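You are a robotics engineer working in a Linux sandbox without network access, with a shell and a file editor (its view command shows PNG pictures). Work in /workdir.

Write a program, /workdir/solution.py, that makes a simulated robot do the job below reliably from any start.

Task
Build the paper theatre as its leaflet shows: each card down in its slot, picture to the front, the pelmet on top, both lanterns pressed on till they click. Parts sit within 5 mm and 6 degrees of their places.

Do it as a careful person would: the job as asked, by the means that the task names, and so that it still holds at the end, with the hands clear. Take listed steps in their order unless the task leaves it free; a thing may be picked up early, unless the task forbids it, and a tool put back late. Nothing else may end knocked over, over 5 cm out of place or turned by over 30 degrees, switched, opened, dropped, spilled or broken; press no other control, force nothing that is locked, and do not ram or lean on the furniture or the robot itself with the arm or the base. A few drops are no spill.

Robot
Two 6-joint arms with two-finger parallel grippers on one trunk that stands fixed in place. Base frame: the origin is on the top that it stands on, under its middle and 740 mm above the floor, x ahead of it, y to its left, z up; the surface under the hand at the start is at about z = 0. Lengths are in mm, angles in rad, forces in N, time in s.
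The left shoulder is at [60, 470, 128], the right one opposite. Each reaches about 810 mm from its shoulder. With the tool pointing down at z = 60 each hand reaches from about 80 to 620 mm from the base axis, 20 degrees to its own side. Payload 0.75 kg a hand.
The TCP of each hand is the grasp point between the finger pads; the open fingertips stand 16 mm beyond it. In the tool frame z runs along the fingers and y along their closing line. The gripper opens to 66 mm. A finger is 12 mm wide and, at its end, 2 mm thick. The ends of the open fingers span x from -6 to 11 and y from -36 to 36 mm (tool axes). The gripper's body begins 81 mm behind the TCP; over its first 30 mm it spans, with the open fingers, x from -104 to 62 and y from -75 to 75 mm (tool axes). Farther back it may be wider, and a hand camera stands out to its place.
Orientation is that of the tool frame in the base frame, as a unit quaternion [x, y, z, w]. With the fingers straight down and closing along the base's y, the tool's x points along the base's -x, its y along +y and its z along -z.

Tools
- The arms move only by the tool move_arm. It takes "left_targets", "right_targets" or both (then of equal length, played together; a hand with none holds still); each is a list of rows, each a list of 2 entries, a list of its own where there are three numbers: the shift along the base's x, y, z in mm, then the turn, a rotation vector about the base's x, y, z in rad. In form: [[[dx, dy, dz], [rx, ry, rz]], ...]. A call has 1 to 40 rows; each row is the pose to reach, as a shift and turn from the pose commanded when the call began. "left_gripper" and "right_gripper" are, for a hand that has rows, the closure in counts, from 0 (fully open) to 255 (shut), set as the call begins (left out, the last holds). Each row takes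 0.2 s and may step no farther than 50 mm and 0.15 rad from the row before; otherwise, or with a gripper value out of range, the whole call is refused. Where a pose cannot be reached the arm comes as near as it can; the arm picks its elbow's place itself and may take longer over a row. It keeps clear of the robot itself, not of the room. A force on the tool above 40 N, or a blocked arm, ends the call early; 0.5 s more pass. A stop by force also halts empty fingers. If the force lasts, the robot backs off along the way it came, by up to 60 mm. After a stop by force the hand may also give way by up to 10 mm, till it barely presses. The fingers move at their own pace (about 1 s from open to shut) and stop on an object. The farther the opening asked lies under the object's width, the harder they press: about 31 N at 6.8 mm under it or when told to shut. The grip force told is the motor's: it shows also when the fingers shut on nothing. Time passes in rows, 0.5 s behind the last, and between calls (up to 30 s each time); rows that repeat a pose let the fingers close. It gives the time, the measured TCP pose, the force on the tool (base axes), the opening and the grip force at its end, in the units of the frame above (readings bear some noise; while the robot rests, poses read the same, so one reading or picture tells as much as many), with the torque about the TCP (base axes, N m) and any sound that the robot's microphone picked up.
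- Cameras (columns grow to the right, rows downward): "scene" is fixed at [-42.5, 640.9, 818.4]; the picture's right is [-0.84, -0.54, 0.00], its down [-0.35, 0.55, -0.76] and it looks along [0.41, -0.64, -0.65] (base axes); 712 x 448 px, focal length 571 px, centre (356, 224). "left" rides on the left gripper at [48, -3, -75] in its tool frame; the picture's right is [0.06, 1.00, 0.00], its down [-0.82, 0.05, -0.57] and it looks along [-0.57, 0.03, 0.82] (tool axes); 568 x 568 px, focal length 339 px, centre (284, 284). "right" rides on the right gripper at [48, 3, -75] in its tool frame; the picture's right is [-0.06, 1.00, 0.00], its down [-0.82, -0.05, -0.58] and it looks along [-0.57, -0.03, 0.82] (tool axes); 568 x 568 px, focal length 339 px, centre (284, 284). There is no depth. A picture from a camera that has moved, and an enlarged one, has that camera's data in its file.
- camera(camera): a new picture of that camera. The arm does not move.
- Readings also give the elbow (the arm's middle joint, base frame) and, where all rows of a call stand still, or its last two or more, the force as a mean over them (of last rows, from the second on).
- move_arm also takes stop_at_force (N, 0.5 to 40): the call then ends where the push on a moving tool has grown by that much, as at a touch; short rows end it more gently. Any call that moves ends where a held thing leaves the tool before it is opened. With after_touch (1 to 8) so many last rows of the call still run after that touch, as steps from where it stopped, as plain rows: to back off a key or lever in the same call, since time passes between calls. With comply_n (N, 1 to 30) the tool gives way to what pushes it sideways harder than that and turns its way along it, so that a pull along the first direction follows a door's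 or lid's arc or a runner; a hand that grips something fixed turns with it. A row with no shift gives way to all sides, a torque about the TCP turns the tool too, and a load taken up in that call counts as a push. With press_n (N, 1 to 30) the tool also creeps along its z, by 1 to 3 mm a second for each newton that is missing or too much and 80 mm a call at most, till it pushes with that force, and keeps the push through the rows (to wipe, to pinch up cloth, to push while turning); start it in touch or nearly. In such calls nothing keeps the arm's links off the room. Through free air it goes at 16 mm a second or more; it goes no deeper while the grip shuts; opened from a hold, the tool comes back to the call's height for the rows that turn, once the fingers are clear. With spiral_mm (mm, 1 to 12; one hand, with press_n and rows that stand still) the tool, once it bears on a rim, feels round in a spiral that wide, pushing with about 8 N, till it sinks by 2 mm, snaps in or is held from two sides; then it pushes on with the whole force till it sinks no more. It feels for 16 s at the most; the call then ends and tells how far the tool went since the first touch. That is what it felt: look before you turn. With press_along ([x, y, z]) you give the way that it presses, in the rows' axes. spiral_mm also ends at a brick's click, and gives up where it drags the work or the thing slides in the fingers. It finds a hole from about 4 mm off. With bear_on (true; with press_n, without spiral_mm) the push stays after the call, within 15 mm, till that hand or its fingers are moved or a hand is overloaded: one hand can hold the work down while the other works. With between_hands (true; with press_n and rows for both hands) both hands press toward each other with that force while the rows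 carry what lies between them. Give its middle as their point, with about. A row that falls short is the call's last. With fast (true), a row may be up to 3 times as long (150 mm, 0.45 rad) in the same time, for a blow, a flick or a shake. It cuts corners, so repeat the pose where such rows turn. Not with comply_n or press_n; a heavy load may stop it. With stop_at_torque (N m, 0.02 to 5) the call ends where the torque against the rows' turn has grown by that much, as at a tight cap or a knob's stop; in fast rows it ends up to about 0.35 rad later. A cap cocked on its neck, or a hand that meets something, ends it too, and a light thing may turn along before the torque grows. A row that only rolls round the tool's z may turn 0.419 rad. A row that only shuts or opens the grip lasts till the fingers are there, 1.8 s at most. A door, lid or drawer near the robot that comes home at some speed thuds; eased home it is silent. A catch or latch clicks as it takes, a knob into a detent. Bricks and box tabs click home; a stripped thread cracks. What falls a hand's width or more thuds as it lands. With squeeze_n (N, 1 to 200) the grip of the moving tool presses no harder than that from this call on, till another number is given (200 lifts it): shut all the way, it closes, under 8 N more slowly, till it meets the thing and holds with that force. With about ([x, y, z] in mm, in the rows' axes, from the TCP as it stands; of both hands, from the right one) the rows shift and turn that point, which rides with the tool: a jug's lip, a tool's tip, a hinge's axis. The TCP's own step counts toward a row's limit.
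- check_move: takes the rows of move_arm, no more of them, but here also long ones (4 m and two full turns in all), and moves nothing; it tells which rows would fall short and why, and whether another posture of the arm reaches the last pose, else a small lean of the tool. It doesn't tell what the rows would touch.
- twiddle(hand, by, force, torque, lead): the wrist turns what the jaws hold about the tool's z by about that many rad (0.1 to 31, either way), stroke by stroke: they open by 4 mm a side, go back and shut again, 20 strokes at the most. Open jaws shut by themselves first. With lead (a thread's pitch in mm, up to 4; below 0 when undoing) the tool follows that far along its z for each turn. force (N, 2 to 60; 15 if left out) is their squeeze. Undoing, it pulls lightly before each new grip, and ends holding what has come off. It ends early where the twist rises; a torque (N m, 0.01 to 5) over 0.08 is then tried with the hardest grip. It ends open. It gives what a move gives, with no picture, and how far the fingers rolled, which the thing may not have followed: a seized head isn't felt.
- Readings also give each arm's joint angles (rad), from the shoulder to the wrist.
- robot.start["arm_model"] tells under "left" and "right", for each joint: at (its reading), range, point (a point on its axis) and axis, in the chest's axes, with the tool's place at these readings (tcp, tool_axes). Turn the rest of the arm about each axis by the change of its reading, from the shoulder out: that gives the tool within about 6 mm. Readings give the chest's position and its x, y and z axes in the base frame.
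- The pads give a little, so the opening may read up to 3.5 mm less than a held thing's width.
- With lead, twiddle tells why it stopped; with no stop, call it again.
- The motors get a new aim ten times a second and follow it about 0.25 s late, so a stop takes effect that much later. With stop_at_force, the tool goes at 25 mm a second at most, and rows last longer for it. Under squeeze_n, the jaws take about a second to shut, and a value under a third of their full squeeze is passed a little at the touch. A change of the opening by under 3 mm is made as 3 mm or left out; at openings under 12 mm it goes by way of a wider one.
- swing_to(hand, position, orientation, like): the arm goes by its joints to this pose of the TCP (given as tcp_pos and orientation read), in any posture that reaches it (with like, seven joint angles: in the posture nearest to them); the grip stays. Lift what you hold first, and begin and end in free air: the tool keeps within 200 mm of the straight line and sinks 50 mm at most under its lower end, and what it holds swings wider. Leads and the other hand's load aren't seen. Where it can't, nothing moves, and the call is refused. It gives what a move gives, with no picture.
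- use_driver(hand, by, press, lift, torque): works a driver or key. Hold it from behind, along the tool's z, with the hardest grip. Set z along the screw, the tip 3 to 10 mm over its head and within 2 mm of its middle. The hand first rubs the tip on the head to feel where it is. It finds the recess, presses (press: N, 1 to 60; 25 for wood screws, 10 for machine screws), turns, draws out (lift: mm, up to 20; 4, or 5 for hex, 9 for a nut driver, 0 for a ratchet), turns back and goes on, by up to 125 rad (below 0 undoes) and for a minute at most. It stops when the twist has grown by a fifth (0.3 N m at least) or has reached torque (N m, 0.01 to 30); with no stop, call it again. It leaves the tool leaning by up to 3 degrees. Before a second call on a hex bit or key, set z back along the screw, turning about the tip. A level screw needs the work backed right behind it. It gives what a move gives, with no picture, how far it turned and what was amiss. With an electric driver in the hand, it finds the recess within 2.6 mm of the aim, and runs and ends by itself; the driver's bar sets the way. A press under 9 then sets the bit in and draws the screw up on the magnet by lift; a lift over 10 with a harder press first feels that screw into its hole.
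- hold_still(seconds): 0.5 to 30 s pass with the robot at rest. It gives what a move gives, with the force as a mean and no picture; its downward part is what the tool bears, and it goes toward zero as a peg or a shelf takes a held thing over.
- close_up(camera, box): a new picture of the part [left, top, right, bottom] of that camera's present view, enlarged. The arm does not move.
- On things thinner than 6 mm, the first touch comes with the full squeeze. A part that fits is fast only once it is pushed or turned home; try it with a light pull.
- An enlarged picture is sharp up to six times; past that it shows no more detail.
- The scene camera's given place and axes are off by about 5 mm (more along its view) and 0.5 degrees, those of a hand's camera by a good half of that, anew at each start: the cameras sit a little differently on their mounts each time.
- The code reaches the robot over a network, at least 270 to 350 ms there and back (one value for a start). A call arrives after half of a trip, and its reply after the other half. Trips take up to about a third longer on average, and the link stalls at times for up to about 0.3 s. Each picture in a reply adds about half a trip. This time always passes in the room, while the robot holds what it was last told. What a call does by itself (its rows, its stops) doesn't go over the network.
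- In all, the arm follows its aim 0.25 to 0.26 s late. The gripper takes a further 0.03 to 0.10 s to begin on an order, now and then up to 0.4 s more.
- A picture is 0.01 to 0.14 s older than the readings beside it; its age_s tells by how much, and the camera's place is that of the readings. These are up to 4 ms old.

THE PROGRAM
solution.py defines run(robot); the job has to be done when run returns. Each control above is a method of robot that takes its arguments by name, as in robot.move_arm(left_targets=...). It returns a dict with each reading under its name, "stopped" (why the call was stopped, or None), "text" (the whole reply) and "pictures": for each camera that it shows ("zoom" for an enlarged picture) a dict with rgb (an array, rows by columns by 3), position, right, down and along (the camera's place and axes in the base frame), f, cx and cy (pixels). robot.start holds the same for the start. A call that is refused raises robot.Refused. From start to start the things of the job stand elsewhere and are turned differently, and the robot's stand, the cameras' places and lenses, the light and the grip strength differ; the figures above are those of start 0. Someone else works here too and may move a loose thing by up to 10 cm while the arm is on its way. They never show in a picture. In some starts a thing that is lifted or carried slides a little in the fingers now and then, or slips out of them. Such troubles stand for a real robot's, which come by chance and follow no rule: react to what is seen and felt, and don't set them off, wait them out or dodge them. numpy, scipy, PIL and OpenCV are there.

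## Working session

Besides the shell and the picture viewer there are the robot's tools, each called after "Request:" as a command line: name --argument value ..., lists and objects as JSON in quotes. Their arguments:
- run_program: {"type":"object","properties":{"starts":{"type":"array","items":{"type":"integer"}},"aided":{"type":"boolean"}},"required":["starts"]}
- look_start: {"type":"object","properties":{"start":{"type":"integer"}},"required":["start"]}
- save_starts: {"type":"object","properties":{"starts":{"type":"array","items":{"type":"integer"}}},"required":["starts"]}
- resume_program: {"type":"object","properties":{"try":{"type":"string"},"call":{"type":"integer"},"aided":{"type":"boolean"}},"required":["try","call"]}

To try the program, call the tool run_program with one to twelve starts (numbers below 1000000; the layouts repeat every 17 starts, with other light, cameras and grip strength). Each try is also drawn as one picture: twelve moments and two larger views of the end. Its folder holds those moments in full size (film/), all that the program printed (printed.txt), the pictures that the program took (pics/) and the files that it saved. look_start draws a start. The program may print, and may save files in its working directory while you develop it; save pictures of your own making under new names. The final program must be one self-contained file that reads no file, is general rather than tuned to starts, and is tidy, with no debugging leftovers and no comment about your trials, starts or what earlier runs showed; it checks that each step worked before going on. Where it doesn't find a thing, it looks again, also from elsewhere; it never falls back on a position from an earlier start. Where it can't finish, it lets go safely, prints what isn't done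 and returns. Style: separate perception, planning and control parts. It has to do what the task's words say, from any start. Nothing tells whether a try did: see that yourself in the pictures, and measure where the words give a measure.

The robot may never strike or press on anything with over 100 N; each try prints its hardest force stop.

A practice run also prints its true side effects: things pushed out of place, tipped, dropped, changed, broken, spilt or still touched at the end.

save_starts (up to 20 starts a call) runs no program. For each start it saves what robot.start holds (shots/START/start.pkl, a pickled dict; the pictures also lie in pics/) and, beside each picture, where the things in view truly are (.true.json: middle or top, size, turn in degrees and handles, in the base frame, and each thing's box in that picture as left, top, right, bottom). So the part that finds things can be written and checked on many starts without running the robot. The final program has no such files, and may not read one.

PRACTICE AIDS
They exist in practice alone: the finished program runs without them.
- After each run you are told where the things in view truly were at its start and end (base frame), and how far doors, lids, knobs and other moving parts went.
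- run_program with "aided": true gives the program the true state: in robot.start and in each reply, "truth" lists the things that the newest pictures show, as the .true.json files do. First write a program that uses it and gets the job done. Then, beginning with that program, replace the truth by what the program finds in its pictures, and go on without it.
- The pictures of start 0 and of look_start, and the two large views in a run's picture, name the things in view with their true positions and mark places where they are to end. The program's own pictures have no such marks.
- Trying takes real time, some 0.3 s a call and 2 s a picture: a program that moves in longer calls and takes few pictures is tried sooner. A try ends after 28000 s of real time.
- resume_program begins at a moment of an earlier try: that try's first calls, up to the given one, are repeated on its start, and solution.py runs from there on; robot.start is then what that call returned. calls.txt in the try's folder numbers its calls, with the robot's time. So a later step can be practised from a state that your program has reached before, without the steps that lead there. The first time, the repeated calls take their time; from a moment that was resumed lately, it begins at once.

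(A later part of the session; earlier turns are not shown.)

```bash
cd /workdir && cat src/0_head.py src/a_geometry.py src/b_chain.py src/c_solid.py src/d_kit.py
```

```text
"""Builds the paper theatre: lanterns, cards and pelmet, in the order of its leaflet."""
import itertools
from dataclasses import dataclass

import cv2
import numpy as np
from scipy.optimize import least_squares
from scipy.spatial import ConvexHull
from scipy.spatial.distance import cdist
from scipy.spatial.transform import Rotation
# ======================================================================================================
# Geometry: poses are 4 x 4 matrices, lengths in mm, angles in rad
# ======================================================================================================

X, Y, Z = np.eye(3)


def turn(rotvec):
    return cv2.Rodrigues(np.asarray(rotvec, float))[0]


def rotvec_of(rotation):
    return Rotation.from_matrix(rotation).as_rotvec()


def pose(position=(0, 0, 0), rotation=np.eye(3)):
    matrix = np.eye(4)
    matrix[:3, :3], matrix[:3, 3] = rotation, position
    return matrix


def twist(six):
    """The pose given by a shift and a rotation vector."""
    return pose(six[:3], turn(six[3:]))


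def inverse(matrix):
    return pose(-matrix[:3, :3].T @ matrix[:3, 3], matrix[:3, :3].T)


def apply(matrix, points):
    return np.asarray(points, float) @ matrix[:3, :3].T + matrix[:3, 3]


def nudged(matrix, six):
    """The pose shifted along, and turned about, the outer frame's axes."""
    return pose(matrix[:3, 3] + six[:3], turn(six[3:]) @ matrix[:3, :3])


def shifted(matrix, shift):
    return pose(matrix[:3, 3] + shift, matrix[:3, :3])


def gap(start, end):
    """The nudge that leads from one pose to another."""
    return np.r_[end[:3, 3] - start[:3, 3], rotvec_of(end[:3, :3] @ start[:3, :3].T)]


def unit(vectors):
    vectors = np.asarray(vectors, float)
    return vectors / np.maximum(np.linalg.norm(vectors, axis=-1, keepdims=True), 1e-9)


def spread(shift, angle_deg):
    """Six standard deviations: of a shift in mm and of a turn in degrees."""
    return np.r_[np.broadcast_to(shift, 3), np.radians(np.broadcast_to(angle_deg, 3))].astype(float)
class Chain:
    """The kinematics of one arm, as its motors read it."""

    def __init__(self, model, chest):
        moving = [i for i, axis in enumerate(model['axis']) if np.any(axis)]
        self.moving = moving
        self.rest = np.array(model['at'])[moving]
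        self.limits = np.array(model['range'])[moving]
        self.points = apply(chest, np.array(model['point'])[moving])
        self.axes = unit(np.array(model['axis'])[moving]) @ chest[:3, :3].T
        self.home = chest @ pose(model['tcp'], Rotation.from_matrix(np.array(model['tool_axes']).T).as_matrix())

    def walk(self, joints):
        """The tool's pose, and each joint's place and axis."""
        carry, points, axes = np.eye(4), [], []
        for point, axis, angle in zip(self.points, self.axes, joints - self.rest):
            points.append(apply(carry, point))
            axes.append(carry[:3, :3] @ axis)
            rotation = turn(axis * angle)
            carry = carry @ pose(point - rotation @ point, rotation)
        return carry @ self.home, np.array(points), np.array(axes)

    def forward(self, joints):
        return self.walk(joints)[0]

    def jacobian(self, joints):
        tool, points, axes = self.walk(joints)
        return tool, np.c_[np.cross(axes, tool[:3, 3] - points), axes].T

    def solve(self, target, seed):
        """The joint angles near the seed that reach the target, or None."""
        joints, scale = np.array(seed, float), np.r_[1, 1, 1, 200, 200, 200]
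        for _ in range(40):
            tool, jacobian = self.jacobian(joints)
            error, jacobian = gap(tool, target) * scale, jacobian * scale[:, None]
            if np.abs(error).max() < 0.01:
                return joints
            step = np.linalg.solve(jacobian.T @ jacobian + np.eye(6), jacobian.T @ error)
            step *= min(1.0, 0.3 / np.abs(step).max())
            joints = np.clip(joints + step, self.limits[:, 0], self.limits[:, 1])
        return None
@dataclass
class Solid:
    """A convex body."""
    planes: np.ndarray
    corners: np.ndarray

    @staticmethod
    def round(points):
        hull = ConvexHull(np.asarray(points, float))
        return Solid(np.unique(hull.equations.round(3), axis=0), hull.points[hull.vertices])

    def moved(self, matrix):
        return Solid(self.planes @ inverse(matrix), apply(matrix, self.corners))

    def skin(self, step):
        """Points along the body's edges and across its faces."""
        pairs = {tuple(sorted(pair)) for face in ConvexHull(self.corners).simplices
                 for pair in itertools.combinations(face, 2)}
        points = np.r_[self.corners, Edges.of([self.corners[list(pair)] for pair in pairs], step).points]
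        return points[np.unique((points / step).round(), axis=0, return_index=True)[1]]

    def distance(self, points, limit):
        """How far the nearest of the points is, up to the limit."""
        near = points[((points > self.corners.min(0) - limit) & (points < self.corners.max(0) + limit)).all(1)]
        return (near @ self.planes[:, :3].T + self.planes[:, 3]).max(1).min(initial=limit)

    def hides(self, eye, points, margin):
        """Whether the body, grown by the margin, stands between the eye and each point."""
        room = margin - self.planes[:, :3] @ eye - self.planes[:, 3]
        rate = (points - eye) @ self.planes[:, :3].T
        crossing = room / np.where(np.abs(rate) < 1e-9, 1e-9, rate)
        enters = np.where(rate < 0, crossing, 0).max(1)
        leaves = np.where(rate >= 0, crossing, 1).min(1)
        return np.maximum(enters, 0) < np.minimum(leaves, 1)


def box(x, y, z):
    return np.array(list(itertools.product(x, y, z)), float)


@dataclass
class Edges:
    """Points on edges, with the edges' directions. Seen from outside, the darker side lies to the left."""
    points: np.ndarray
    along: np.ndarray
    floor: np.ndarray

    @staticmethod
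    def of(lines, step, floor=0.0):
        """Samples polylines. The floor is the share of the bright side's tone under which all counts as dark."""
        points, along = [], []
        for line in lines:
            line = np.asarray(line, float)
            for start, end in zip(line, line[1:]):
                count = max(1, round(np.linalg.norm(end - start) / step))
                points += [start + (end - start) * (i + 0.5) / count for i in range(count)]
                along += [unit(end - start)] * count
        return Edges(np.array(points), np.array(along), np.full(len(points), floor))

    def __add__(self, other):
        return Edges(np.r_[self.points, other.points], np.r_[self.along, other.along], np.r_[self.floor, other.floor])

    def __getitem__(self, chosen):
        return Edges(self.points[chosen], self.along[chosen], self.floor[chosen])

    def __len__(self):
        return len(self.points)

    def seen_from(self, eye, solids, margin=1.5):
        hidden = [solid.hides(eye, self.points, margin) for solid in solids]
        return ~np.any(hidden, axis=0) if hidden else np.ones(len(self), bool)

    def moved(self, matrix):
        return Edges(apply(matrix, self.points), self.along @ matrix[:3, :3].T, self.floor)
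# ======================================================================================================
# The kit and the hand. A card's frame lies at the middle of its shoulders, with its picture toward -x.
# Outlines are given as (right, up) on the picture; a board's frame lies at the middle of its top.
# ======================================================================================================

TAB_DEPTH = 12.0
STAGE_TOP, RACK_TOP = 22.0, 16.0


def on_face(line, x):
    return np.array([(x, -right, up) for right, up in line], float)


def closed(line):
    return line + line[:1]


def symmetric(right_half):
    return closed(right_half + [(-right, up) for right, up in right_half[::-1]])


def grass(half_width):
    return [(half_width, 0), (half_width, 3), (half_width - 4, 5.2)]


class Card:
    """A kind of card: its painted outlines, the length of its tab and where fingertips may take it."""
    thickness = 3.0

    def __init__(self, name, paint, tab, grips):
        self.name, self.tab, self.grips = name, tab, on_face(grips, 0)
        outline = np.vstack(paint)
        self.height = outline[:, 1].max()
        self.edges = Edges.of([on_face(line, -self.thickness / 2) for line in paint], np.ptp(outline, axis=0).sum() / 70)
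        faces = np.r_[on_face(outline, -self.thickness / 2), on_face(outline, self.thickness / 2)]
        self.solid = Solid.round(faces)
        self.skin = np.r_[self.solid.skin(8), box([0], [-tab / 2, 0, tab / 2], [-TAB_DEPTH])]


FLOWER_BED = Card('flower bed', [symmetric([
    (56, 0), (56, 11), (53.6, 15.7), (48, 17.8), (42.7, 16), (39.5, 18.8), (36, 19.7), (32.5, 18.8), (29.4, 16.1),
    (24, 17.8), (18.6, 16.1), (15.5, 18.8), (12, 19.7), (8.5, 18.8), (5.4, 16.1), (1.5, 17.6)])],
    90, [(0, 7), (-24, 7), (24, 7)])
GOOSE = Card('goose', [
    [(-5, 5.8), (-12, 5.2), (-16, 3), (-16, 0)] + grass(16) + [(3, 5.9), (2.9, 11.6), (5, 12.4), (9.7, 15.6), (12.1, 21),
     (12.6, 27), (11.6, 34), (11.3, 41), (11.9, 45), (18.4, 46.4), (13.2, 48.9), (11.7, 51.4), (8.8, 52.4), (5.3, 50.7),
     (3.2, 47), (3.4, 38), (3, 30.6), (1.4, 27.8), (-4, 26.6), (-12, 26.3), (-18.6, 27.1), (-16.3, 20.4), (-12.2, 15.1),
     (-4.9, 11.6), (-5, 5.8)],
    closed([(-13, 23.6), (-9, 18.5), (-4, 16.3), (0, 16), (3.5, 18), (5, 21.3), (2, 23.5), (-4, 24.7)]),
    [(1.1, 11.3), (1.1, 5.9), (-3.1, 5.9), (-3.1, 11.3)]],
    24, [(7.5, 30)])
OWL = Card('owl', [symmetric(grass(16) + [
    (6.1, 5.7), (6.1, 9.4), (10, 12.5), (12.6, 17.2), (14.5, 15.9), (17.5, 16), (19.2, 19.5), (18.7, 24), (16.3, 29),
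    (12.8, 31.2), (10.8, 35.2), (6.8, 39.2), (1.1, 53.3), (2.4, 55.5), (1.2, 57.7)])],
    26, [(0, 32)])
CAKE = Card('cake', [symmetric([
    (13, 0), (13, 3), (3, 3), (3, 11.8), (20, 11.8), (20, 15), (17, 15), (17, 29.7), (12, 29.7), (12, 42.7),
    (7.5, 42.7), (7.5, 52.7), (1.3, 52.7), (1.3, 62), (2, 65.5), (0.7, 68.5)])],
    20, [(0, 38)])
HILLS = Card('hills', [closed([
    (-84, 0), (84, 0), (84, 38.7), (73, 42.2), (60, 44.8), (45, 45.8), (30, 44.7), (16, 41.5), (4, 37), (-6, 44),
    (-17, 49.3), (-30, 52.8), (-42, 53.7), (-56, 52.5), (-70, 48.2), (-84, 40)])],
    130, [(-40, 36), (42, 30), (-60, 34), (62, 28)])
FIR = Card('fir tree', [symmetric(grass(16.2) + [
    (3, 6), (3, 15.3), (22.6, 16.8), (11.2, 34.2), (19.2, 35), (9.9, 51.5), (15.2, 52.2), (7.8, 67.8), (10.7, 68.3),
    (0.1, 99.8)])],
    28, [(0, 72)])
BLOSSOM = Card('blossom tree', [closed([(-4.7, 5.9), (-10.2, 5.2), (-14.2, 3), (-14.2, 0)] + grass(14.2) + [
    (4.7, 5.9), (3.2, 20), (3.1, 50.4), (9.3, 50), (14.3, 51.8), (17.8, 57), (17.8, 62.7), (14.7, 68.3), (14.2, 76),
    (15.8, 79.5), (16.2, 85.2), (13, 90.4), (7.4, 93.3), (2.4, 92.5), (-1.9, 89.9), (-7.6, 90), (-11.9, 88.8),
    (-15.9, 85.2), (-16.9, 79.5), (-15.2, 74), (-14.9, 67), (-17.8, 60.8), (-17.6, 55.2), (-14.4, 50.2), (-8.8, 48),
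    (-3.1, 49), (-3.2, 20)])],
    22, [(0, 74), (0, 80)])
SKY = Card('night sky', [symmetric([(84, 0), (84, 111), (82, 116), (77, 118)])], 150, [(0, 98), (-45, 98), (45, 98)])
DRAPE = [(-11.2, 0), (11.2, 0), (9.5, 12), (7, 25), (3, 36), (2.4, 40), (2.7, 44), (5.5, 51), (13, 66), (20, 84),
         (24.5, 98), (26.6, 109), (26.8, 122), (-11.2, 122)]
LEFT_CURTAIN = Card('left curtain', [closed(DRAPE)], 18, [(5, 102)])
RIGHT_CURTAIN = Card('right curtain', [closed([(-right, up) for right, up in DRAPE[::-1]])], 18, [(-5, 102)])

# The leaflet's cards in its order: the kind, its rack and its slot there, and its slot on the stage.
CARD_STEPS = [
    (FLOWER_BED, 0, (-85, 0), (-36, 0)),
    (GOOSE, 0, (-35, -70), (-12, 25)),
    (OWL, 0, (-35, 70), (-12, -25)),
    (CAKE, 0, (-35, 0), (12, 0)),
    (HILLS, 0, (20, 0), (36, 0)),
    (FIR, 1, (20, 0), (12, 50)),
    (FIR, 1, (85, -75), (12, -50)),
    (BLOSSOM, 1, (20, 70), (-12, 70)),
    (BLOSSOM, 1, (20, -70), (-12, -70)),
    (SKY, 0, (85, 0), (60, 0)),
    (LEFT_CURTAIN, 1, (85, 5), (-60, 83)),
    (RIGHT_CURTAIN, 1, (85, 75), (-60, -83)),
]
PEGS = [(-60, 34), (-60, -34)]


def slot_rims():
    sides, ends = [], []
    for card, _, _, (x, y) in CARD_STEPS:
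        for sign in (1, -1):
            half = sign * card.tab / 2
            sides.append([(x + sign * 2.9, y - half, 0), (x + sign * 2.9, y + half, 0)])
            ends.append([(x + sign * 1.5, y + half + sign * 1.8, 0), (x - sign * 1.5, y + half + sign * 1.8, 0)])
    return Edges.of(sides, 6, floor=0.55) + Edges.of(ends, 1.5, floor=0.55)


class Board:
    """The stage or a rack."""

    def __init__(self, name, depth, width, height, marks=None):
        self.name, self.height, self.marks = name, height, marks
        x, y = depth / 2, width / 2
        self.rim = Edges.of([closed([(-x, -y, 0), (-x, y, 0), (x, y, 0), (x, -y, 0)])], 7)
        self.solid = Solid.round(box([-x, x], [-y, y], [-height, 0]))


STAGE = Board('stage', 150, 206, STAGE_TOP, slot_rims())
RACK = Board('rack', 200, 210, RACK_TOP)

# The hand, in the tool's frame. A finger's y is counted from its place at the opening.
FINGERTIP = np.array([2.6, 0, 16])
FINGER_LINES = [[(13.4, 13.6, -12), (7.9, 2.5, 14.5)], [(6, 0.05, 16), (-1.5, 0.05, 15.8)],
                [(-2.83, 0.21, 14), (-22.4, 5.62, -40)]]
FINGER = Solid.round(np.r_[box([-2.3, 7.6], [0, 2], [16]), box([-23, 21], [5.6, 25], [-40]),
                           box([-28, 28], [7, 26], [-52]), box([-22, 22], [8, 26], [-74])])
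HAND_BODY = [Solid.round(box(*sides)) for sides in (
    ([-26, 24], [-77, 77], [-100, -74]), ([-112, -35], [-30, 30], [-142, -97]), ([-40, 36], [-36, 36], [-230, -100]))]
HAND_CAMERA = Solid.round(box([20, 64], [-14, 14], [-94, -72]))
FINGER_SKIN = FINGER.skin(5)
BODY_SKIN = np.vstack([solid.skin(12) for solid in HAND_BODY + [HAND_CAMERA]])
MIRROR = np.diag([1.0, -1, 1, 1])


def finger_edges(opening):
    lines = [np.array(line) + Y * opening / 2 for line in FINGER_LINES]
    return Edges.of(lines + [apply(MIRROR, line[::-1]) for line in lines], 2)


def finger_solids(tool, opening):
    return [FINGER.moved(tool @ side @ pose(Y * opening / 2)) for side in (np.eye(4), MIRROR)]


def hand_solids(tool, opening):
    return finger_solids(tool, opening) + [solid.moved(tool) for solid in HAND_BODY + [HAND_CAMERA]]


def hand_skin(opening):
    finger = FINGER_SKIN + Y * opening / 2
    return np.r_[finger, apply(MIRROR, finger), BODY_SKIN]
```

```bash
cd /workdir && cat src/e_vision.py src/f_percept.py
```

```text
# ======================================================================================================
# Perception: fitting known outlines to pictures
# ======================================================================================================

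BARE_CARD = np.array([1.0, 0.83, 0.6], np.float32)   # the colour of unpainted card; any paint is darker in a channel
DIRECTIONS = 16


class View:
    """A picture and the pose of the camera that took it."""

    def __init__(self, picture, camera):
        self.rgb = picture['rgb'].astype(np.float32)
        self.tone = (cv2.GaussianBlur(self.rgb, (0, 0), 0.7) / BARE_CARD).min(2)
        self.focal, self.centre = picture['f'], np.array([picture['cx'], picture['cy']])
        self.size = np.array(self.tone.shape[::-1])
        self.camera = camera
        self.maps = {}

    def pixels(self, local):
        """Where points of the camera's frame appear."""
        return self.centre + self.focal * local[..., :2] / np.maximum(local[..., 2:], 1.0)

    def project(self, points):
        return self.pixels(apply(inverse(self.camera), points))

    def point_at(self, pixel, height):
        """The point at this height that a pixel shows."""
        ray = self.camera[:3, :3] @ np.r_[(pixel - self.centre) / self.focal, 1]
        return self.camera[:3, 3] + ray * (height - self.camera[2, 3]) / ray[2]

    def holds(self, pixels, border=4):
        return ((pixels > border) & (pixels < self.size - border)).all(-1)

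    def trace(self, edges, relative):
        """The pixels of edges that have this pose in the camera's frame, and the normals toward their bright side."""
        pixels = self.pixels(apply(relative, edges.points))
        along = unit(self.pixels(apply(relative, edges.points + 0.1 * edges.along)) - pixels)
        return pixels, along[:, ::-1] * [-1, 1]

    def edge_maps(self, shrink):
        """For each direction, how much the shrunk picture brightens that way, smeared a little."""
        if shrink not in self.maps:
            tone = cv2.resize(self.tone, None, fx=1 / shrink, fy=1 / shrink, interpolation=cv2.INTER_AREA)
            down, right = np.gradient(tone) / (cv2.dilate(tone, np.ones((5, 5))) + 25)
            self.maps[shrink] = []
            for angle in np.arange(DIRECTIONS) * 2 * np.pi / DIRECTIONS:
                cos, sin = np.cos(angle), np.sin(angle)
                rise = (right * cos + down * sin - 0.7 * np.abs(down * cos - right * sin) - 0.01) / 0.06
                self.maps[shrink].append(cv2.GaussianBlur(np.clip(rise, 0, 1).astype(np.float32), (0, 0), 1.0))
        return self.maps[shrink]

    def search(self, outlines, reach, shrink=1):
        """Slides each traced outline over the picture. Gives for each its best score and shift."""
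        reach = int(np.ceil(reach / shrink))
        side = 2 * reach + 1
        maps = [np.pad(edge_map, side) for edge_map in self.edge_maps(shrink)]
        found = []
        for pixels, normals in outlines:
            inside = self.holds(pixels, (1 - reach) * shrink)
            corners = np.floor(pixels[inside] / shrink).astype(int) + side - reach
            turns = np.round(np.arctan2(*normals[inside].T[::-1]) * DIRECTIONS / (2 * np.pi)).astype(int)
            scores = np.zeros((side, side), np.float32)
            for (column, row), direction in zip(corners, turns % DIRECTIONS):
                scores += maps[direction][row:row + side, column:column + side]
            row, column = np.unravel_index(scores.argmax(), scores.shape)
            found.append((scores[row, column] / max(len(pixels), 1), (np.array([column, row]) - reach) * shrink))
        return found

    def snap(self, pixels, normals, floor, radius):
        """How far along each normal the picture's own edge lies, and whether there is one."""
        offsets = np.arange(-2 * radius - 2, 2 * radius + 2.01, 0.25)
        probes = pixels[:, None] + offsets[:, None] * normals[:, None] - 0.5
        sideways = (normals[:, ::-1] * [1, -1])[:, None]
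        profile = sum(cv2.remap(self.tone, (probes + k * sideways).astype(np.float32), None, cv2.INTER_CUBIC,
                                borderMode=cv2.BORDER_REPLICATE) for k in (-1, 0, 1)) / 3
        bright = profile.max(1, keepdims=True)
        profile = np.maximum(profile, floor[:, None] * bright) / (bright + 15)
        rise, offsets = np.maximum(profile[:, 8:] - profile[:, :-8], 0), offsets[4:-4]
        peak = (rise * np.exp(-0.5 * (offsets / radius) ** 2)).argmax(1)
        weight = rise ** 2 * (np.abs(offsets - offsets[peak][:, None]) <= 1.6) + 1e-12
        return (weight * offsets).sum(1) / weight.sum(1), rise[np.arange(len(peak)), peak] > 0.07


@dataclass
class Sight:
    """Edges in a view. `place` maps the unknowns to the edges' pose in the camera's frame."""
    view: View
    edges: Edges
    place: object

    def trace(self, unknowns):
        return self.view.trace(self.edges, self.place(unknowns))

    def pixels(self, unknowns):
        return self.view.pixels(apply(self.place(unknowns), self.edges.points))


@dataclass
class Fit:
    unknowns: np.ndarray
    doubt: np.ndarray    # the covariance of the unknowns
    shares: list         # for each sight, the share of its points that lie on an edge of the picture


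def descend(misses, unknowns, spreads, noise):
    """A few robust Gauss-Newton steps, with a prior about zero."""
    for _ in range(4):
        miss = misses(unknowns)
        slopes = np.array([misses(unknowns + step) - miss for step in np.diag(spreads * 1e-3)]).T * 1e3
        weight = 1 / (noise ** 2 + miss ** 2)
        doubt = np.linalg.inv(slopes.T @ (weight[:, None] * slopes) + np.eye(len(spreads)))
        unknowns = unknowns - spreads * (doubt @ (slopes.T @ (weight * miss) + unknowns / spreads))
    return unknowns, doubt * np.outer(spreads, spreads)


def refine(sights, spreads, unknowns=None, radius=4.0):
    """Draws the edges onto those of the pictures, from about this many pixels away."""
    spreads = np.asarray(spreads, float)
    unknowns = np.zeros(len(spreads)) if unknowns is None else unknowns
    for radius in np.r_[np.geomspace(radius, 1.5, 5), 1.5]:
        targets = []
        for sight in sights:
            pixels, normals = sight.trace(unknowns)
            offsets, strong = sight.view.snap(pixels, normals, sight.edges.floor, radius)
            targets.append((pixels + offsets[:, None] * normals, normals, strong & sight.view.holds(pixels)))

        def misses(values):
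            return [((sight.pixels(values) - pixels) * normals).sum(1)[used]
                    for sight, (pixels, normals, used) in zip(sights, targets)]

        unknowns, doubt = descend(lambda values: np.concatenate(misses(values)), unknowns, spreads, radius / 2.5)
    shares = [(np.abs(miss) < 1.5).sum() / max(sight.view.holds(sight.pixels(unknowns)).sum(), 1)
              for sight, miss in zip(sights, misses(unknowns))]
    return Fit(unknowns, doubt, shares)


def locate(sight, spreads, guesses, reach, shrink=1, tries=1):
    """Searches round each guess of the unknowns, within this many pixels, and refines the most promising."""
    spreads, fits = np.asarray(spreads, float), []
    found = sight.view.search([sight.trace(guess) for guess in guesses], reach, shrink)
    for index in np.argsort([-score for score, _ in found])[:tries]:
        guess = np.asarray(guesses[index], float)
        targets = sight.pixels(guess) + found[index][1]
        step, _ = descend(lambda values: (sight.pixels(guess + values) - targets).ravel(),
                          np.zeros(len(spreads)), spreads, 2.0 * reach)
        fits.append(refine([sight], spreads, guess + step, 2.5 * shrink + 1.5))
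    return max(fits, key=lambda fit: fit.shares[0] * sight.view.holds(sight.pixels(fit.unknowns)).sum())
# ======================================================================================================
# Perception: the arms' true poses, and the things on the table
# ======================================================================================================


def placement(x, y, yaw, height):
    return pose([x, y, height], turn(Z * yaw))


class Calibration:
    """Where an arm's tool and camera truly are, given the angles that its motors read."""
    SPREADS = np.r_[[0.07] * 6, spread(3, 0.6), spread(1.5, 0.3)]

    def __init__(self, chain, mount):
        self.chain, self.mount = chain, mount
        self.adopt(np.zeros(18))

    def adopt(self, errors):
        self.offsets, self.base, self.flange = errors[:6], twist(errors[6:12]), twist(errors[12:])

    def tool(self, joints):
        return self.base @ self.chain.forward(joints + self.offsets) @ self.flange

    def camera(self, joints):
        return self.tool(joints) @ self.mount

    def joints(self, tool, seed):
        solved = self.chain.solve(inverse(self.base) @ tool @ inverse(self.flange), seed + self.offsets)
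        return None if solved is None else solved - self.offsets

    def learn_mount(self, view, opening):
        """Finds the camera's place on the hand from the outline of the fingers."""
        sight = Sight(view, finger_edges(opening), lambda error: inverse(self.mount @ twist(error)))
        fit = refine([sight], spread([2, 2, 4], 0.3), radius=14)
        if fit.shares[0] > 0.7:
            self.mount = self.mount @ twist(fit.unknowns)
        return fit.shares[0] > 0.7

    def learn_arm(self, sightings, stage):
        """Fits the arm's errors to sightings of the stage. Gives the stage's pose and each sighting's misfit."""
        guess = np.r_[stage[:2, 3], rotvec_of(stage[:3, :3])[2]]
        weights = [np.linalg.cholesky(np.linalg.inv(0.1 * doubt + np.diag(spread(0.15, 0.03) ** 2))).T
                   for _, _, doubt in sightings]

        def misfits(values):
            self.adopt(values[3:] * self.SPREADS)
            board = placement(*(guess + values[:3] * [100, 100, 1]), STAGE_TOP)
            return board, np.array([weight @ gap(np.eye(4), inverse(board @ camera) @ self.camera(joints))
                                    for (joints, camera, _), weight in zip(sightings, weights)])

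        best = least_squares(lambda values: np.r_[misfits(values)[1].ravel(), values], np.zeros(21), ftol=1e-4).x
        board, misfit = misfits(best)
        return board, np.linalg.norm(misfit, axis=1)


def visible(view, edges, where, solids):
    """Those edges of a thing at this pose that no solid hides from the camera."""
    return edges[edges.moved(where).seen_from(view.camera[:3, 3], solids)]


def sight_of(view, edges, where):
    """A sight whose unknowns shift and turn the thing in its own frame."""
    relative = inverse(view.camera) @ where
    return Sight(view, edges, lambda change: relative @ twist(change))


def pixels_per_mm(view, where):
    return view.focal / np.linalg.norm(where[:3, 3] - view.camera[:3, 3])


def planar_guesses(spacing, count, yaw_deg, heights=(0,)):
    steps = spacing * (np.arange(count) - (count - 1) / 2)
    return [np.array([x, y, z, 0, 0, yaw]) for x in steps for y in steps for z in heights
            for yaw in np.radians(np.arange(-yaw_deg, yaw_deg + 1, 3))]


def discover_stage(view, near):
    """The stage's rough pose, searched for widely by a camera whose own pose is only roughly known."""
    sight = sight_of(view, STAGE.marks[::2], near)
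    fit = locate(sight, spread([200, 200, 15], [4, 4, 30]), planar_guesses(110, 5, 30, (-12, 12)),
                 70 * pixels_per_mm(view, near), shrink=2, tries=6)
    in_view = view.holds(sight.pixels(fit.unknowns)).mean()
    return near @ twist(fit.unknowns) if fit.shares[0] * in_view > 0.6 else None


def sight_stage(view, stage, solids):
    """The camera's pose in the frame of the bare stage, with its covariance, or None."""
    sight = Sight(view, visible(view, STAGE.marks, stage, solids),
                  lambda error: inverse(view.camera @ twist(error)) @ stage)
    guesses = [np.r_[0, 0, depth, 0, 0, roll] for depth in (-12, 0, 12) for roll in np.radians(np.arange(-9, 9.1, 1.5))]
    fit = locate(sight, spread(12, 4), guesses, 70, tries=2)
    if fit.shares[0] * view.holds(sight.pixels(fit.unknowns)).sum() < 0.6 * len(STAGE.marks):
        return None
    return inverse(sight.place(fit.unknowns)), fit.doubt


def stage_edges(view, stage):
    """The slots, and the rim of the top: it is brighter than the stage's sides and darker than the table."""
    eye, rim = apply(inverse(stage), view.camera[:3, 3]), STAGE.rim
    facing = ((eye - rim.points) * np.cross(Z, rim.along)).sum(1) > 0
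    return STAGE.marks + Edges(rim.points, rim.along * np.where(facing, 1, -1)[:, None], np.where(facing, 0.7, 0))


def find_board(view, edges, near, reach, yaw_deg):
    """The pose of a level board that lies within this reach of where it is expected, and the share of it seen."""
    count = int(np.ceil(reach / 55))
    fit = locate(sight_of(view, edges, near), spread([reach, reach, 0.4], [0.1, 0.1, yaw_deg + 1]),
                 planar_guesses(110, count, yaw_deg), min(reach, 70) * pixels_per_mm(view, near),
                 shrink=1 if count == 1 else 2, tries=count ** 2)
    found = near @ twist(fit.unknowns)
    return found, fit.shares[0] * view.holds(view.project(apply(found, edges.points))).mean()


def find_standing(view, card, near, solids):
    """The pose of a card that stands in a slot, where it may lean, and the share of it seen."""
    edges = visible(view, card.edges, near, solids)
    if len(edges) < 25:
        return near, 0.0
    guesses = [np.r_[0, 0, 0, 0, lean, 0] for lean in (-0.03, 0, 0.03)]
    fit = locate(sight_of(view, edges, near), spread([0.03, 1, 1], [0.5, 0.5, 0.03]), guesses,
                 6 * pixels_per_mm(view, near))
    return near @ twist(fit.unknowns), fit.shares[0]


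def find_held(view, card, tool, hold, solids):
    """The pose of a card in the tool's frame, and the share of it seen. It can slide and swing between the fingers."""
    pinch = apply(inverse(hold), FINGERTIP)
    relative = inverse(view.camera) @ tool @ hold

    def slid(change):
        return pose(pinch + [0, change[0], change[1]], turn(X * change[2])) @ pose(-pinch)

    edges = visible(view, card.edges, tool @ hold, solids)
    if len(edges) < 25:
        return hold, 0.0
    guesses = [np.array([0, 0, swing]) for swing in np.radians(np.arange(-20, 20.1, 2))]
    fit = locate(Sight(view, edges, lambda change: relative @ slid(change)), [8, 8, 0.2], guesses,
                 14 * pixels_per_mm(view, tool @ hold), shrink=2, tries=2)
    return hold @ slid(fit.unknowns), fit.shares[0]
```

```bash
cd /workdir && cat src/g_plan.py src/h_control.py
```

```text
# ======================================================================================================
# Planning: where things are, how to take them and where to look from
# ======================================================================================================

ARM_SIGN = {'left': 1, 'right': -1}
FULL_OPENING = 66.0
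CARD_OPENING = 15.0     # between the fingers, as they come down over a card or leave it
HOVER = 4.0             # between a part and its place, before it goes in
HEADROOM = 20.0         # between a travelling hand and the tallest thing
TRUNK = Solid.round([(40 * np.cos(angle), 40 * np.sin(angle), z) for angle in np.arange(8) * np.pi / 4 for z in (0, 900)])
FIXTURES = [TRUNK] + [Solid.round(box(*sides)) for sides in (
    ([-500, 1000], [-1000, 1000], [-50, 0]), ([-60, 150], [380, 560], [0, 170]), ([-60, 150], [-560, -380], [0, 170]))]


class Trouble(Exception):
    """A step could not be done."""


@dataclass(eq=False)
class Thing:
    """A board on the table, or a part and the board that it stands on."""
    kind: object
    local: np.ndarray
    board: object = None

    @property
    def pose(self):
        return self.local if self.board is None else self.board.pose @ self.local

    @property
    def solid(self):
        return self.kind.solid.moved(self.pose)


class World:
    def __init__(self):
        self.stage, self.things, self.surveyed = None, [], False

    def solids(self, *without):
        return [thing.solid for thing in self.things if thing not in without]

    def obstacles(self, *without):
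        return FIXTURES + self.solids(*without)

    def ceiling(self):
        tallest = max(card.height for card, *_ in CARD_STEPS) + STAGE_TOP
        return max([tallest] + [solid.corners[:, 2].max() for solid in self.solids()]) + HEADROOM


def clearance(points, solids, limit=25.0):
    return min(solid.distance(points, limit) for solid in solids)


def between(start, end, step):
    """Poses along the straight way, without the first."""
    way = gap(start, end)
    count = max(1, int(np.ceil(max(np.linalg.norm(way[:3]), 300 * np.linalg.norm(way[3:])) / step)))
    return [nudged(start, way * i / count) for i in range(1, count + 1)]


def swept(skin, poses, step=15.0):
    along = poses[:1] + [at for start, end in zip(poses, poses[1:]) for at in between(start, end, step)]
    return np.vstack([apply(at, skin) for at in along])


def raised(tool, ceiling):
    """The tool's pose, straight up from this one, at which the whole hand is over the ceiling."""
    return shifted(tool, Z * max(0.0, ceiling - apply(tool, FINGERTIP)[2] + 10))


def posture(calibration, tool):
    """The joint angles for a tool pose, with the elbow up and bent and the wrist well away from straight, or None."""
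    wrist = apply(tool, [0, 0, -200]) - calibration.chain.points[0]
    waist = np.arctan2(wrist[1], wrist[0])
    roll = (waist - np.arctan2(-tool[1, 0], -tool[0, 0]) + np.pi) % (2 * np.pi) - np.pi
    joints = calibration.joints(tool, np.array([waist, 0, 1.6, 0, 1.4, np.clip(roll, -2.8, 2.8)]))
    if joints is None or joints[2] < 0.55 or joints[4] < 0.3 or abs(joints[3]) > 1.6:
        return None
    limits = calibration.chain.limits
    return joints if (joints > limits[:, 0] + 0.12).all() and (joints < limits[:, 1] - 0.12).all() else None


def arm_points(calibration, joints):
    """A sparse cloud over the hand and along the arm's links."""
    _, places, _ = calibration.chain.walk(joints)
    links = np.r_[np.linspace(places[1], places[2], 5), np.linspace(places[2], places[4], 8)]
    return np.r_[links, apply(calibration.tool(joints), hand_skin(FULL_OPENING)[::12])]


def apart(points, others):
    return cdist(points, others).min(initial=np.inf) > 65


def straight(calibration, joints, tools, step):
    """The joint angles that take the tool through these poses in straight lines."""
    path = []
    for start, end in zip([calibration.tool(joints)] + tools, tools):
        for tool in between(start, end, step):
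            joints = calibration.joints(tool, joints)
            if joints is None:
                raise Trouble('an arm cannot reach that far')
            path.append(joints)
    return path


def route(world, calibration, start, goal):
    """The joint angles that take an empty hand from one posture to another, over everything where it has to."""
    obstacles, skin = world.obstacles(), hand_skin(FULL_OPENING)
    ends = [calibration.tool(start), calibration.tool(goal)]
    room = min([35] + [clearance(apply(tool, skin), obstacles, 35) - 3 for tool in ends])
    direct = world.surveyed
    for ceiling in [0] * direct + [world.ceiling(), world.ceiling() + 60]:
        up, down = [[joints] + straight(calibration, joints, [raised(tool, ceiling)], 40)
                    for joints, tool in zip((start, goal), ends)]
        across = list(np.linspace(up[-1], down[-1], int(np.abs(up[-1] - down[-1]).max() / 0.11) + 3))
        if clearance(swept(skin, [calibration.tool(joints) for joints in across], 30), obstacles, 35) >= max(room, 15):
            break
    path = up + across + down[::-1]
    return [joints for before, joints in zip(path, path[1:]) if np.abs(joints - before).max() > 1e-4] or [goal]


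def looking(calibration, target, azimuth_deg, elevation_deg, distance, lift_deg=0.0, roll_deg=0.0):
    """The tool pose whose camera sees the target from the front, or from this far round to the left of it."""
    azimuth, elevation, lift, roll = np.radians([azimuth_deg, elevation_deg, lift_deg, roll_deg])
    along = np.array([np.cos(azimuth) * np.cos(elevation), -np.sin(azimuth) * np.cos(elevation), -np.sin(elevation)])
    right = unit(np.cross(Z, along))
    rotation = np.c_[right, np.cross(along, right), along] @ turn(Z * roll) @ turn(-X * lift)
    return pose(target - along * distance, rotation) @ inverse(calibration.mount)


def free_posture(world, calibration, tool):
    """The joint angles for a pose at which the hand and arm are well clear of everything, or None."""
    hand = apply(tool, hand_skin(FULL_OPENING))
    lowest = 60 if world.surveyed else world.ceiling()
    if hand[:, 0].min() < -70 or hand[:, 2].min() < lowest or clearance(hand, world.obstacles(), 35) < 35:
        return None
    joints = posture(calibration, tool)
    if joints is None or posture(calibration, raised(tool, world.ceiling())) is None:
        return None
    return joints if TRUNK.distance(arm_points(calibration, joints)[:13], 60) >= 60 else None


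def vantages(world, calibration, edges, solids, avoid=np.zeros((0, 3))):
    """Postures from which these edges are seen well, the best first. The arm keeps clear of the points to avoid."""
    target, ranked = (edges.points.min(0) + edges.points.max(0)) / 2, []
    for azimuth, elevation, distance in itertools.product(range(-70, 71, 14), (22, 34, 48), (190, 240, 300, 370, 450)):
        eye = (looking(calibration, target, azimuth, elevation, distance) @ calibration.mount)[:3, 3]
        merit = edges.seen_from(eye, solids + [TRUNK]).mean() - (azimuth / 90) ** 2 - distance / 1500 - elevation / 250
        ranked += [(merit - abs(roll) / 1500, azimuth, elevation, distance, roll) for roll in (0, -55, 55)]
    for _, azimuth, elevation, distance, roll in sorted(ranked, reverse=True):
        tool = looking(calibration, target, azimuth, elevation, distance, 8, roll)
        eye = (tool @ calibration.mount)[:3, 3]
        if edges.seen_from(eye, finger_solids(tool, FULL_OPENING)).mean() < 0.85:
            continue
        joints = free_posture(world, calibration, tool)
        if joints is not None and apart(arm_points(calibration, joints), avoid):
            yield joints


def survey_postures(world, calibration, sign, stage):
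    """Postures that see the stage from near by, each as unlike the earlier ones as may be."""
    options = []
    for azimuth, elevation, roll in itertools.product((20, 45, 65, 80, 95, 110), (33, 43, 55, 70), (0, -40, 40)):
        tools = (looking(calibration, stage[:3, 3], sign * azimuth, elevation, distance, 10, roll)
                 for distance in (260, 300, 340, 390, 440))
        postures = (free_posture(world, calibration, tool) for tool in tools)
        options += itertools.islice((joints for joints in postures if joints is not None), 1)
    chosen = [np.mean(options, axis=0)]
    while options:
        novelty = cdist(options, chosen).min(1)
        chosen.append(options.pop(novelty.argmax() if len(chosen) > 1 else novelty.argmin()))
        yield chosen[-1]


def pinching(point, sign, tilt):
    """The tool's pose in a card's frame, with the fingertips at this point. The hand leans toward its own side."""
    rotation = turn(-X * sign * tilt) @ np.c_[sign * Y, sign * X, -Z]
    return pose(point, rotation) @ pose(-FINGERTIP)


@dataclass
class Transfer:
    """How a part goes from where it stands to its place."""
    side: str
    hold: np.ndarray     # the part's pose in the tool's frame
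    height: float        # of the part's frame while it is carried
    taking: np.ndarray = None    # clouds of where the arm passes as it takes the part, and as it places it
    placing: np.ndarray = None

    def tool(self, where):
        return where @ inverse(self.hold)

    def aloft(self, where):
        return self.tool(shifted(where, Z * (self.height - where[2, 3])))


def plan_transfer(world, calibrations, part, goal):
    """The arm, grip, tilt and carrying height that leave the most room."""
    start, others, ceiling = part.pose, world.obstacles(part), world.ceiling()
    skin, ranked = hand_skin(CARD_OPENING), []
    grips = list(enumerate(part.kind.grips))
    for (side, calibration), (rank, point), tilt in itertools.product(calibrations.items(), grips, range(0, 49, 8)):
        grip = pinching(point, ARM_SIGN[side], np.radians(tilt))
        ends = [start @ grip, goal @ grip]
        postures = [posture(calibration, tool) for tool in ends + [raised(tool, ceiling) for tool in ends]]
        if any(joints is None for joints in postures):
            continue
        room = min(clearance(swept(skin, [tool, raised(tool, ceiling)]), others, 6) for tool in ends)
        stretch = max(0.0, 1.0 - min(joints[2] for joints in postures))
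        ranked.append((room - tilt / 16 - 4 * stretch - 0.3 * rank, side, grip, postures))
    for _, side, grip, postures in sorted(ranked, key=lambda entry: -entry[0]):
        transfer = Transfer(side, inverse(grip), 0.0)
        load = np.r_[skin[::3], apply(transfer.hold, part.kind.skin)]
        for transfer.height in np.arange(max(start[2, 3], goal[2, 3]) + TAB_DEPTH + 25, ceiling + 40, 15):
            way = [transfer.aloft(start), transfer.aloft(goal)]
            if clearance(swept(load, way), others) >= 18:
                break
        postures += [posture(calibrations[side], tool) for tool in way]
        if all(joints is not None for joints in postures):
            clouds = [arm_points(calibrations[side], joints) for joints in postures]
            transfer.taking, transfer.placing = np.vstack(clouds[::2]), np.vstack(clouds[1::2])
            return transfer
    raise Trouble(f'neither arm can take the {part.kind.name} to its place')
# ======================================================================================================
# Control: the arms, their grippers and their cameras
# ======================================================================================================

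PLAY = np.array([0.002, 0.017, 0.006, 0.002, 0.003, 0.003])   # how far friction lets each joint trail its aim
ROW_SHIFT, ROW_TURN, MOST_ROWS = 48.0, 0.14, 40


class Link:
    """The robot and its latest readings."""

    def __init__(self, robot):
        self.robot, self.readings = robot, robot.start

    def call(self, name, **arguments):
        reply = getattr(self.robot, name)(**arguments)
        if 'left_tcp_pos' in reply:
            self.readings = reply
        return reply


def camera_pose(picture):
    axes = np.c_[picture['right'], picture['down'], picture['along']]
    return pose(picture['position'], Rotation.from_matrix(axes).as_matrix())


class Arm:
    """One arm. Its poses are true ones: it makes up for its calibration and for the friction in its joints."""

    def __init__(self, link, side):
        start = link.robot.start
        self.link, self.side = link, side
        self.chain = Chain(start['arm_model'][side], pose(start['chest position']))
        self.lens = View(start['pictures'][side], None)
        self.told_mount = inverse(self.told_tool()) @ camera_pose(start['pictures'][side])
        self.calibration = Calibration(self.chain, self.told_mount)
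        self.aim = self.joints
        self.sag, self.play = np.zeros(6), PLAY.copy()

    def read(self, name):
        return np.array(self.link.readings[f'{self.side}_{name}'])

    def told_tool(self):
        return pose(self.read('tcp_pos'), Rotation.from_quat(self.read('orientation')).as_matrix())

    def joints_for(self, told_tool):
        angles = self.read('joint angles')[self.chain.moving]
        solved = self.chain.solve(told_tool, angles)
        return angles if solved is None else solved

    @property
    def joints(self):
        return self.joints_for(self.told_tool())

    @property
    def tool(self):
        return self.calibration.tool(self.joints)

    @property
    def opening(self):
        return float(self.read('gripper_width'))

    def look(self, points=None):
        """A new view, enlarged to these points if any are given, and the joint angles that it was taken at."""
        if points is None:
            picture = self.link.call('camera', camera=self.side)['pictures'][self.side]
        else:
            pixels = self.lens.pixels(apply(inverse(self.calibration.camera(self.joints)), points))
            half = np.clip(np.ptp(pixels, axis=0).max() / 2, self.lens.size[0] / 10, self.lens.size[0] / 2)
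            middle = np.clip((pixels.min(0) + pixels.max(0)) / 2, half, self.lens.size - half)
            corners = [int(value) for value in np.r_[middle - half, middle + half]]
            picture = self.link.call('close_up', camera=self.side, box=corners)['pictures']['zoom']
        joints = self.joints_for(camera_pose(picture) @ inverse(self.told_mount))
        return View(picture, self.calibration.camera(joints)), joints

    def send(self, aims, **options):
        """Commands these joint aims as rows, cut to the length that a row and a call may have."""
        origin = self.chain.forward(self.aim)
        rows = []
        for aim in aims:
            step = gap(self.chain.forward(self.aim), self.chain.forward(aim))
            count = int(max(np.linalg.norm(step[:3]) / ROW_SHIFT, np.linalg.norm(step[3:]) / ROW_TURN) * 1.1) + 1
            rows += [self.chain.forward(at) for at in np.linspace(self.aim, aim, count + 1)[1:]]
            self.aim = aim
        for first in range(0, len(rows), MOST_ROWS):
            batch = rows[first:first + MOST_ROWS]
            targets = [gap(origin, row).reshape(2, 3).tolist() for row in batch]
            reply = self.link.call('move_arm', **{f'{self.side}_targets': targets}, **options)
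            origin = batch[-1]
            if reply['stopped']:
                self.aim = self.joints + self.sag
                break
        return reply

    def grip(self, opening, rows=1, **options):
        closure = int(np.clip(round(255 * (1 - opening / FULL_OPENING)), 0, 255))
        self.send([self.aim] * rows, **{f'{self.side}_gripper': closure}, **options)

    def drive(self, path, free=True, **options):
        """Takes the joints through these angles, leading each by its play. In free air it learns that play."""
        start = joints = self.joints
        first = lead = np.clip((self.aim - joints - self.sag) / self.play, -1, 1)
        aims = []
        for goal in path:
            change = goal - joints
            before, lead = lead, np.where(np.abs(change) > 0.0003, np.sign(change), lead)
            if not aims and np.abs((lead - before) * self.play).max() > 0.004 and np.abs(change).max() > 0.01:
                aims.append(joints + self.sag + lead * self.play)
            aims.append(goal + self.sag + lead * self.play)
            joints = goal
        reply = self.send(aims + aims[-1:], **options)
        if free and not reply['stopped']:
            short = joints - self.joints
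            short = np.where(np.abs(lead) == 1, short, 0)
            turned_back = (first * lead < -0.5) & (np.abs(joints - start).max() < 0.06)
            play = np.clip(self.play + np.where(turned_back, lead * short / 3, 0), PLAY / 3, PLAY * 2)
            self.sag, self.play = self.sag + short - lead * (play - self.play), play
        return reply

    def follow(self, tools, step=40.0, **options):
        """Moves the tool through these poses in straight lines."""
        return self.drive(straight(self.calibration, self.joints, tools, step), **options)

    def trim(self, point, target):
        """Brings a point that rides with the tool to the target, by the three big joints alone."""
        joints = self.joints
        at = apply(self.calibration.tool(joints), point)
        slopes = np.array([apply(self.calibration.tool(joints + step), point) - at for step in 1e-4 * np.eye(6)[:3]]).T
        self.drive([joints + np.r_[np.linalg.solve(slopes * 1e4, target - at), 0, 0, 0]])

    def settle(self, tool, point, tolerance, tolerance_deg, tries=6):
        """Moves to a pose till a point that rides with the tool is within the tolerance. Tells whether it is."""
        for attempt in range(tries + 1):
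            miss = apply(tool, point) - apply(self.tool, point)
            askew = (np.abs(gap(self.tool, tool)[3:]) > np.radians(tolerance_deg)).any()
            if not askew and (np.abs(miss) <= tolerance).all():
                return True
            if attempt == tries:
                return False
            if askew or np.linalg.norm(miss) > 5:
                self.follow([tool], step=8)
            else:
                self.trim(point, apply(tool, point))
```

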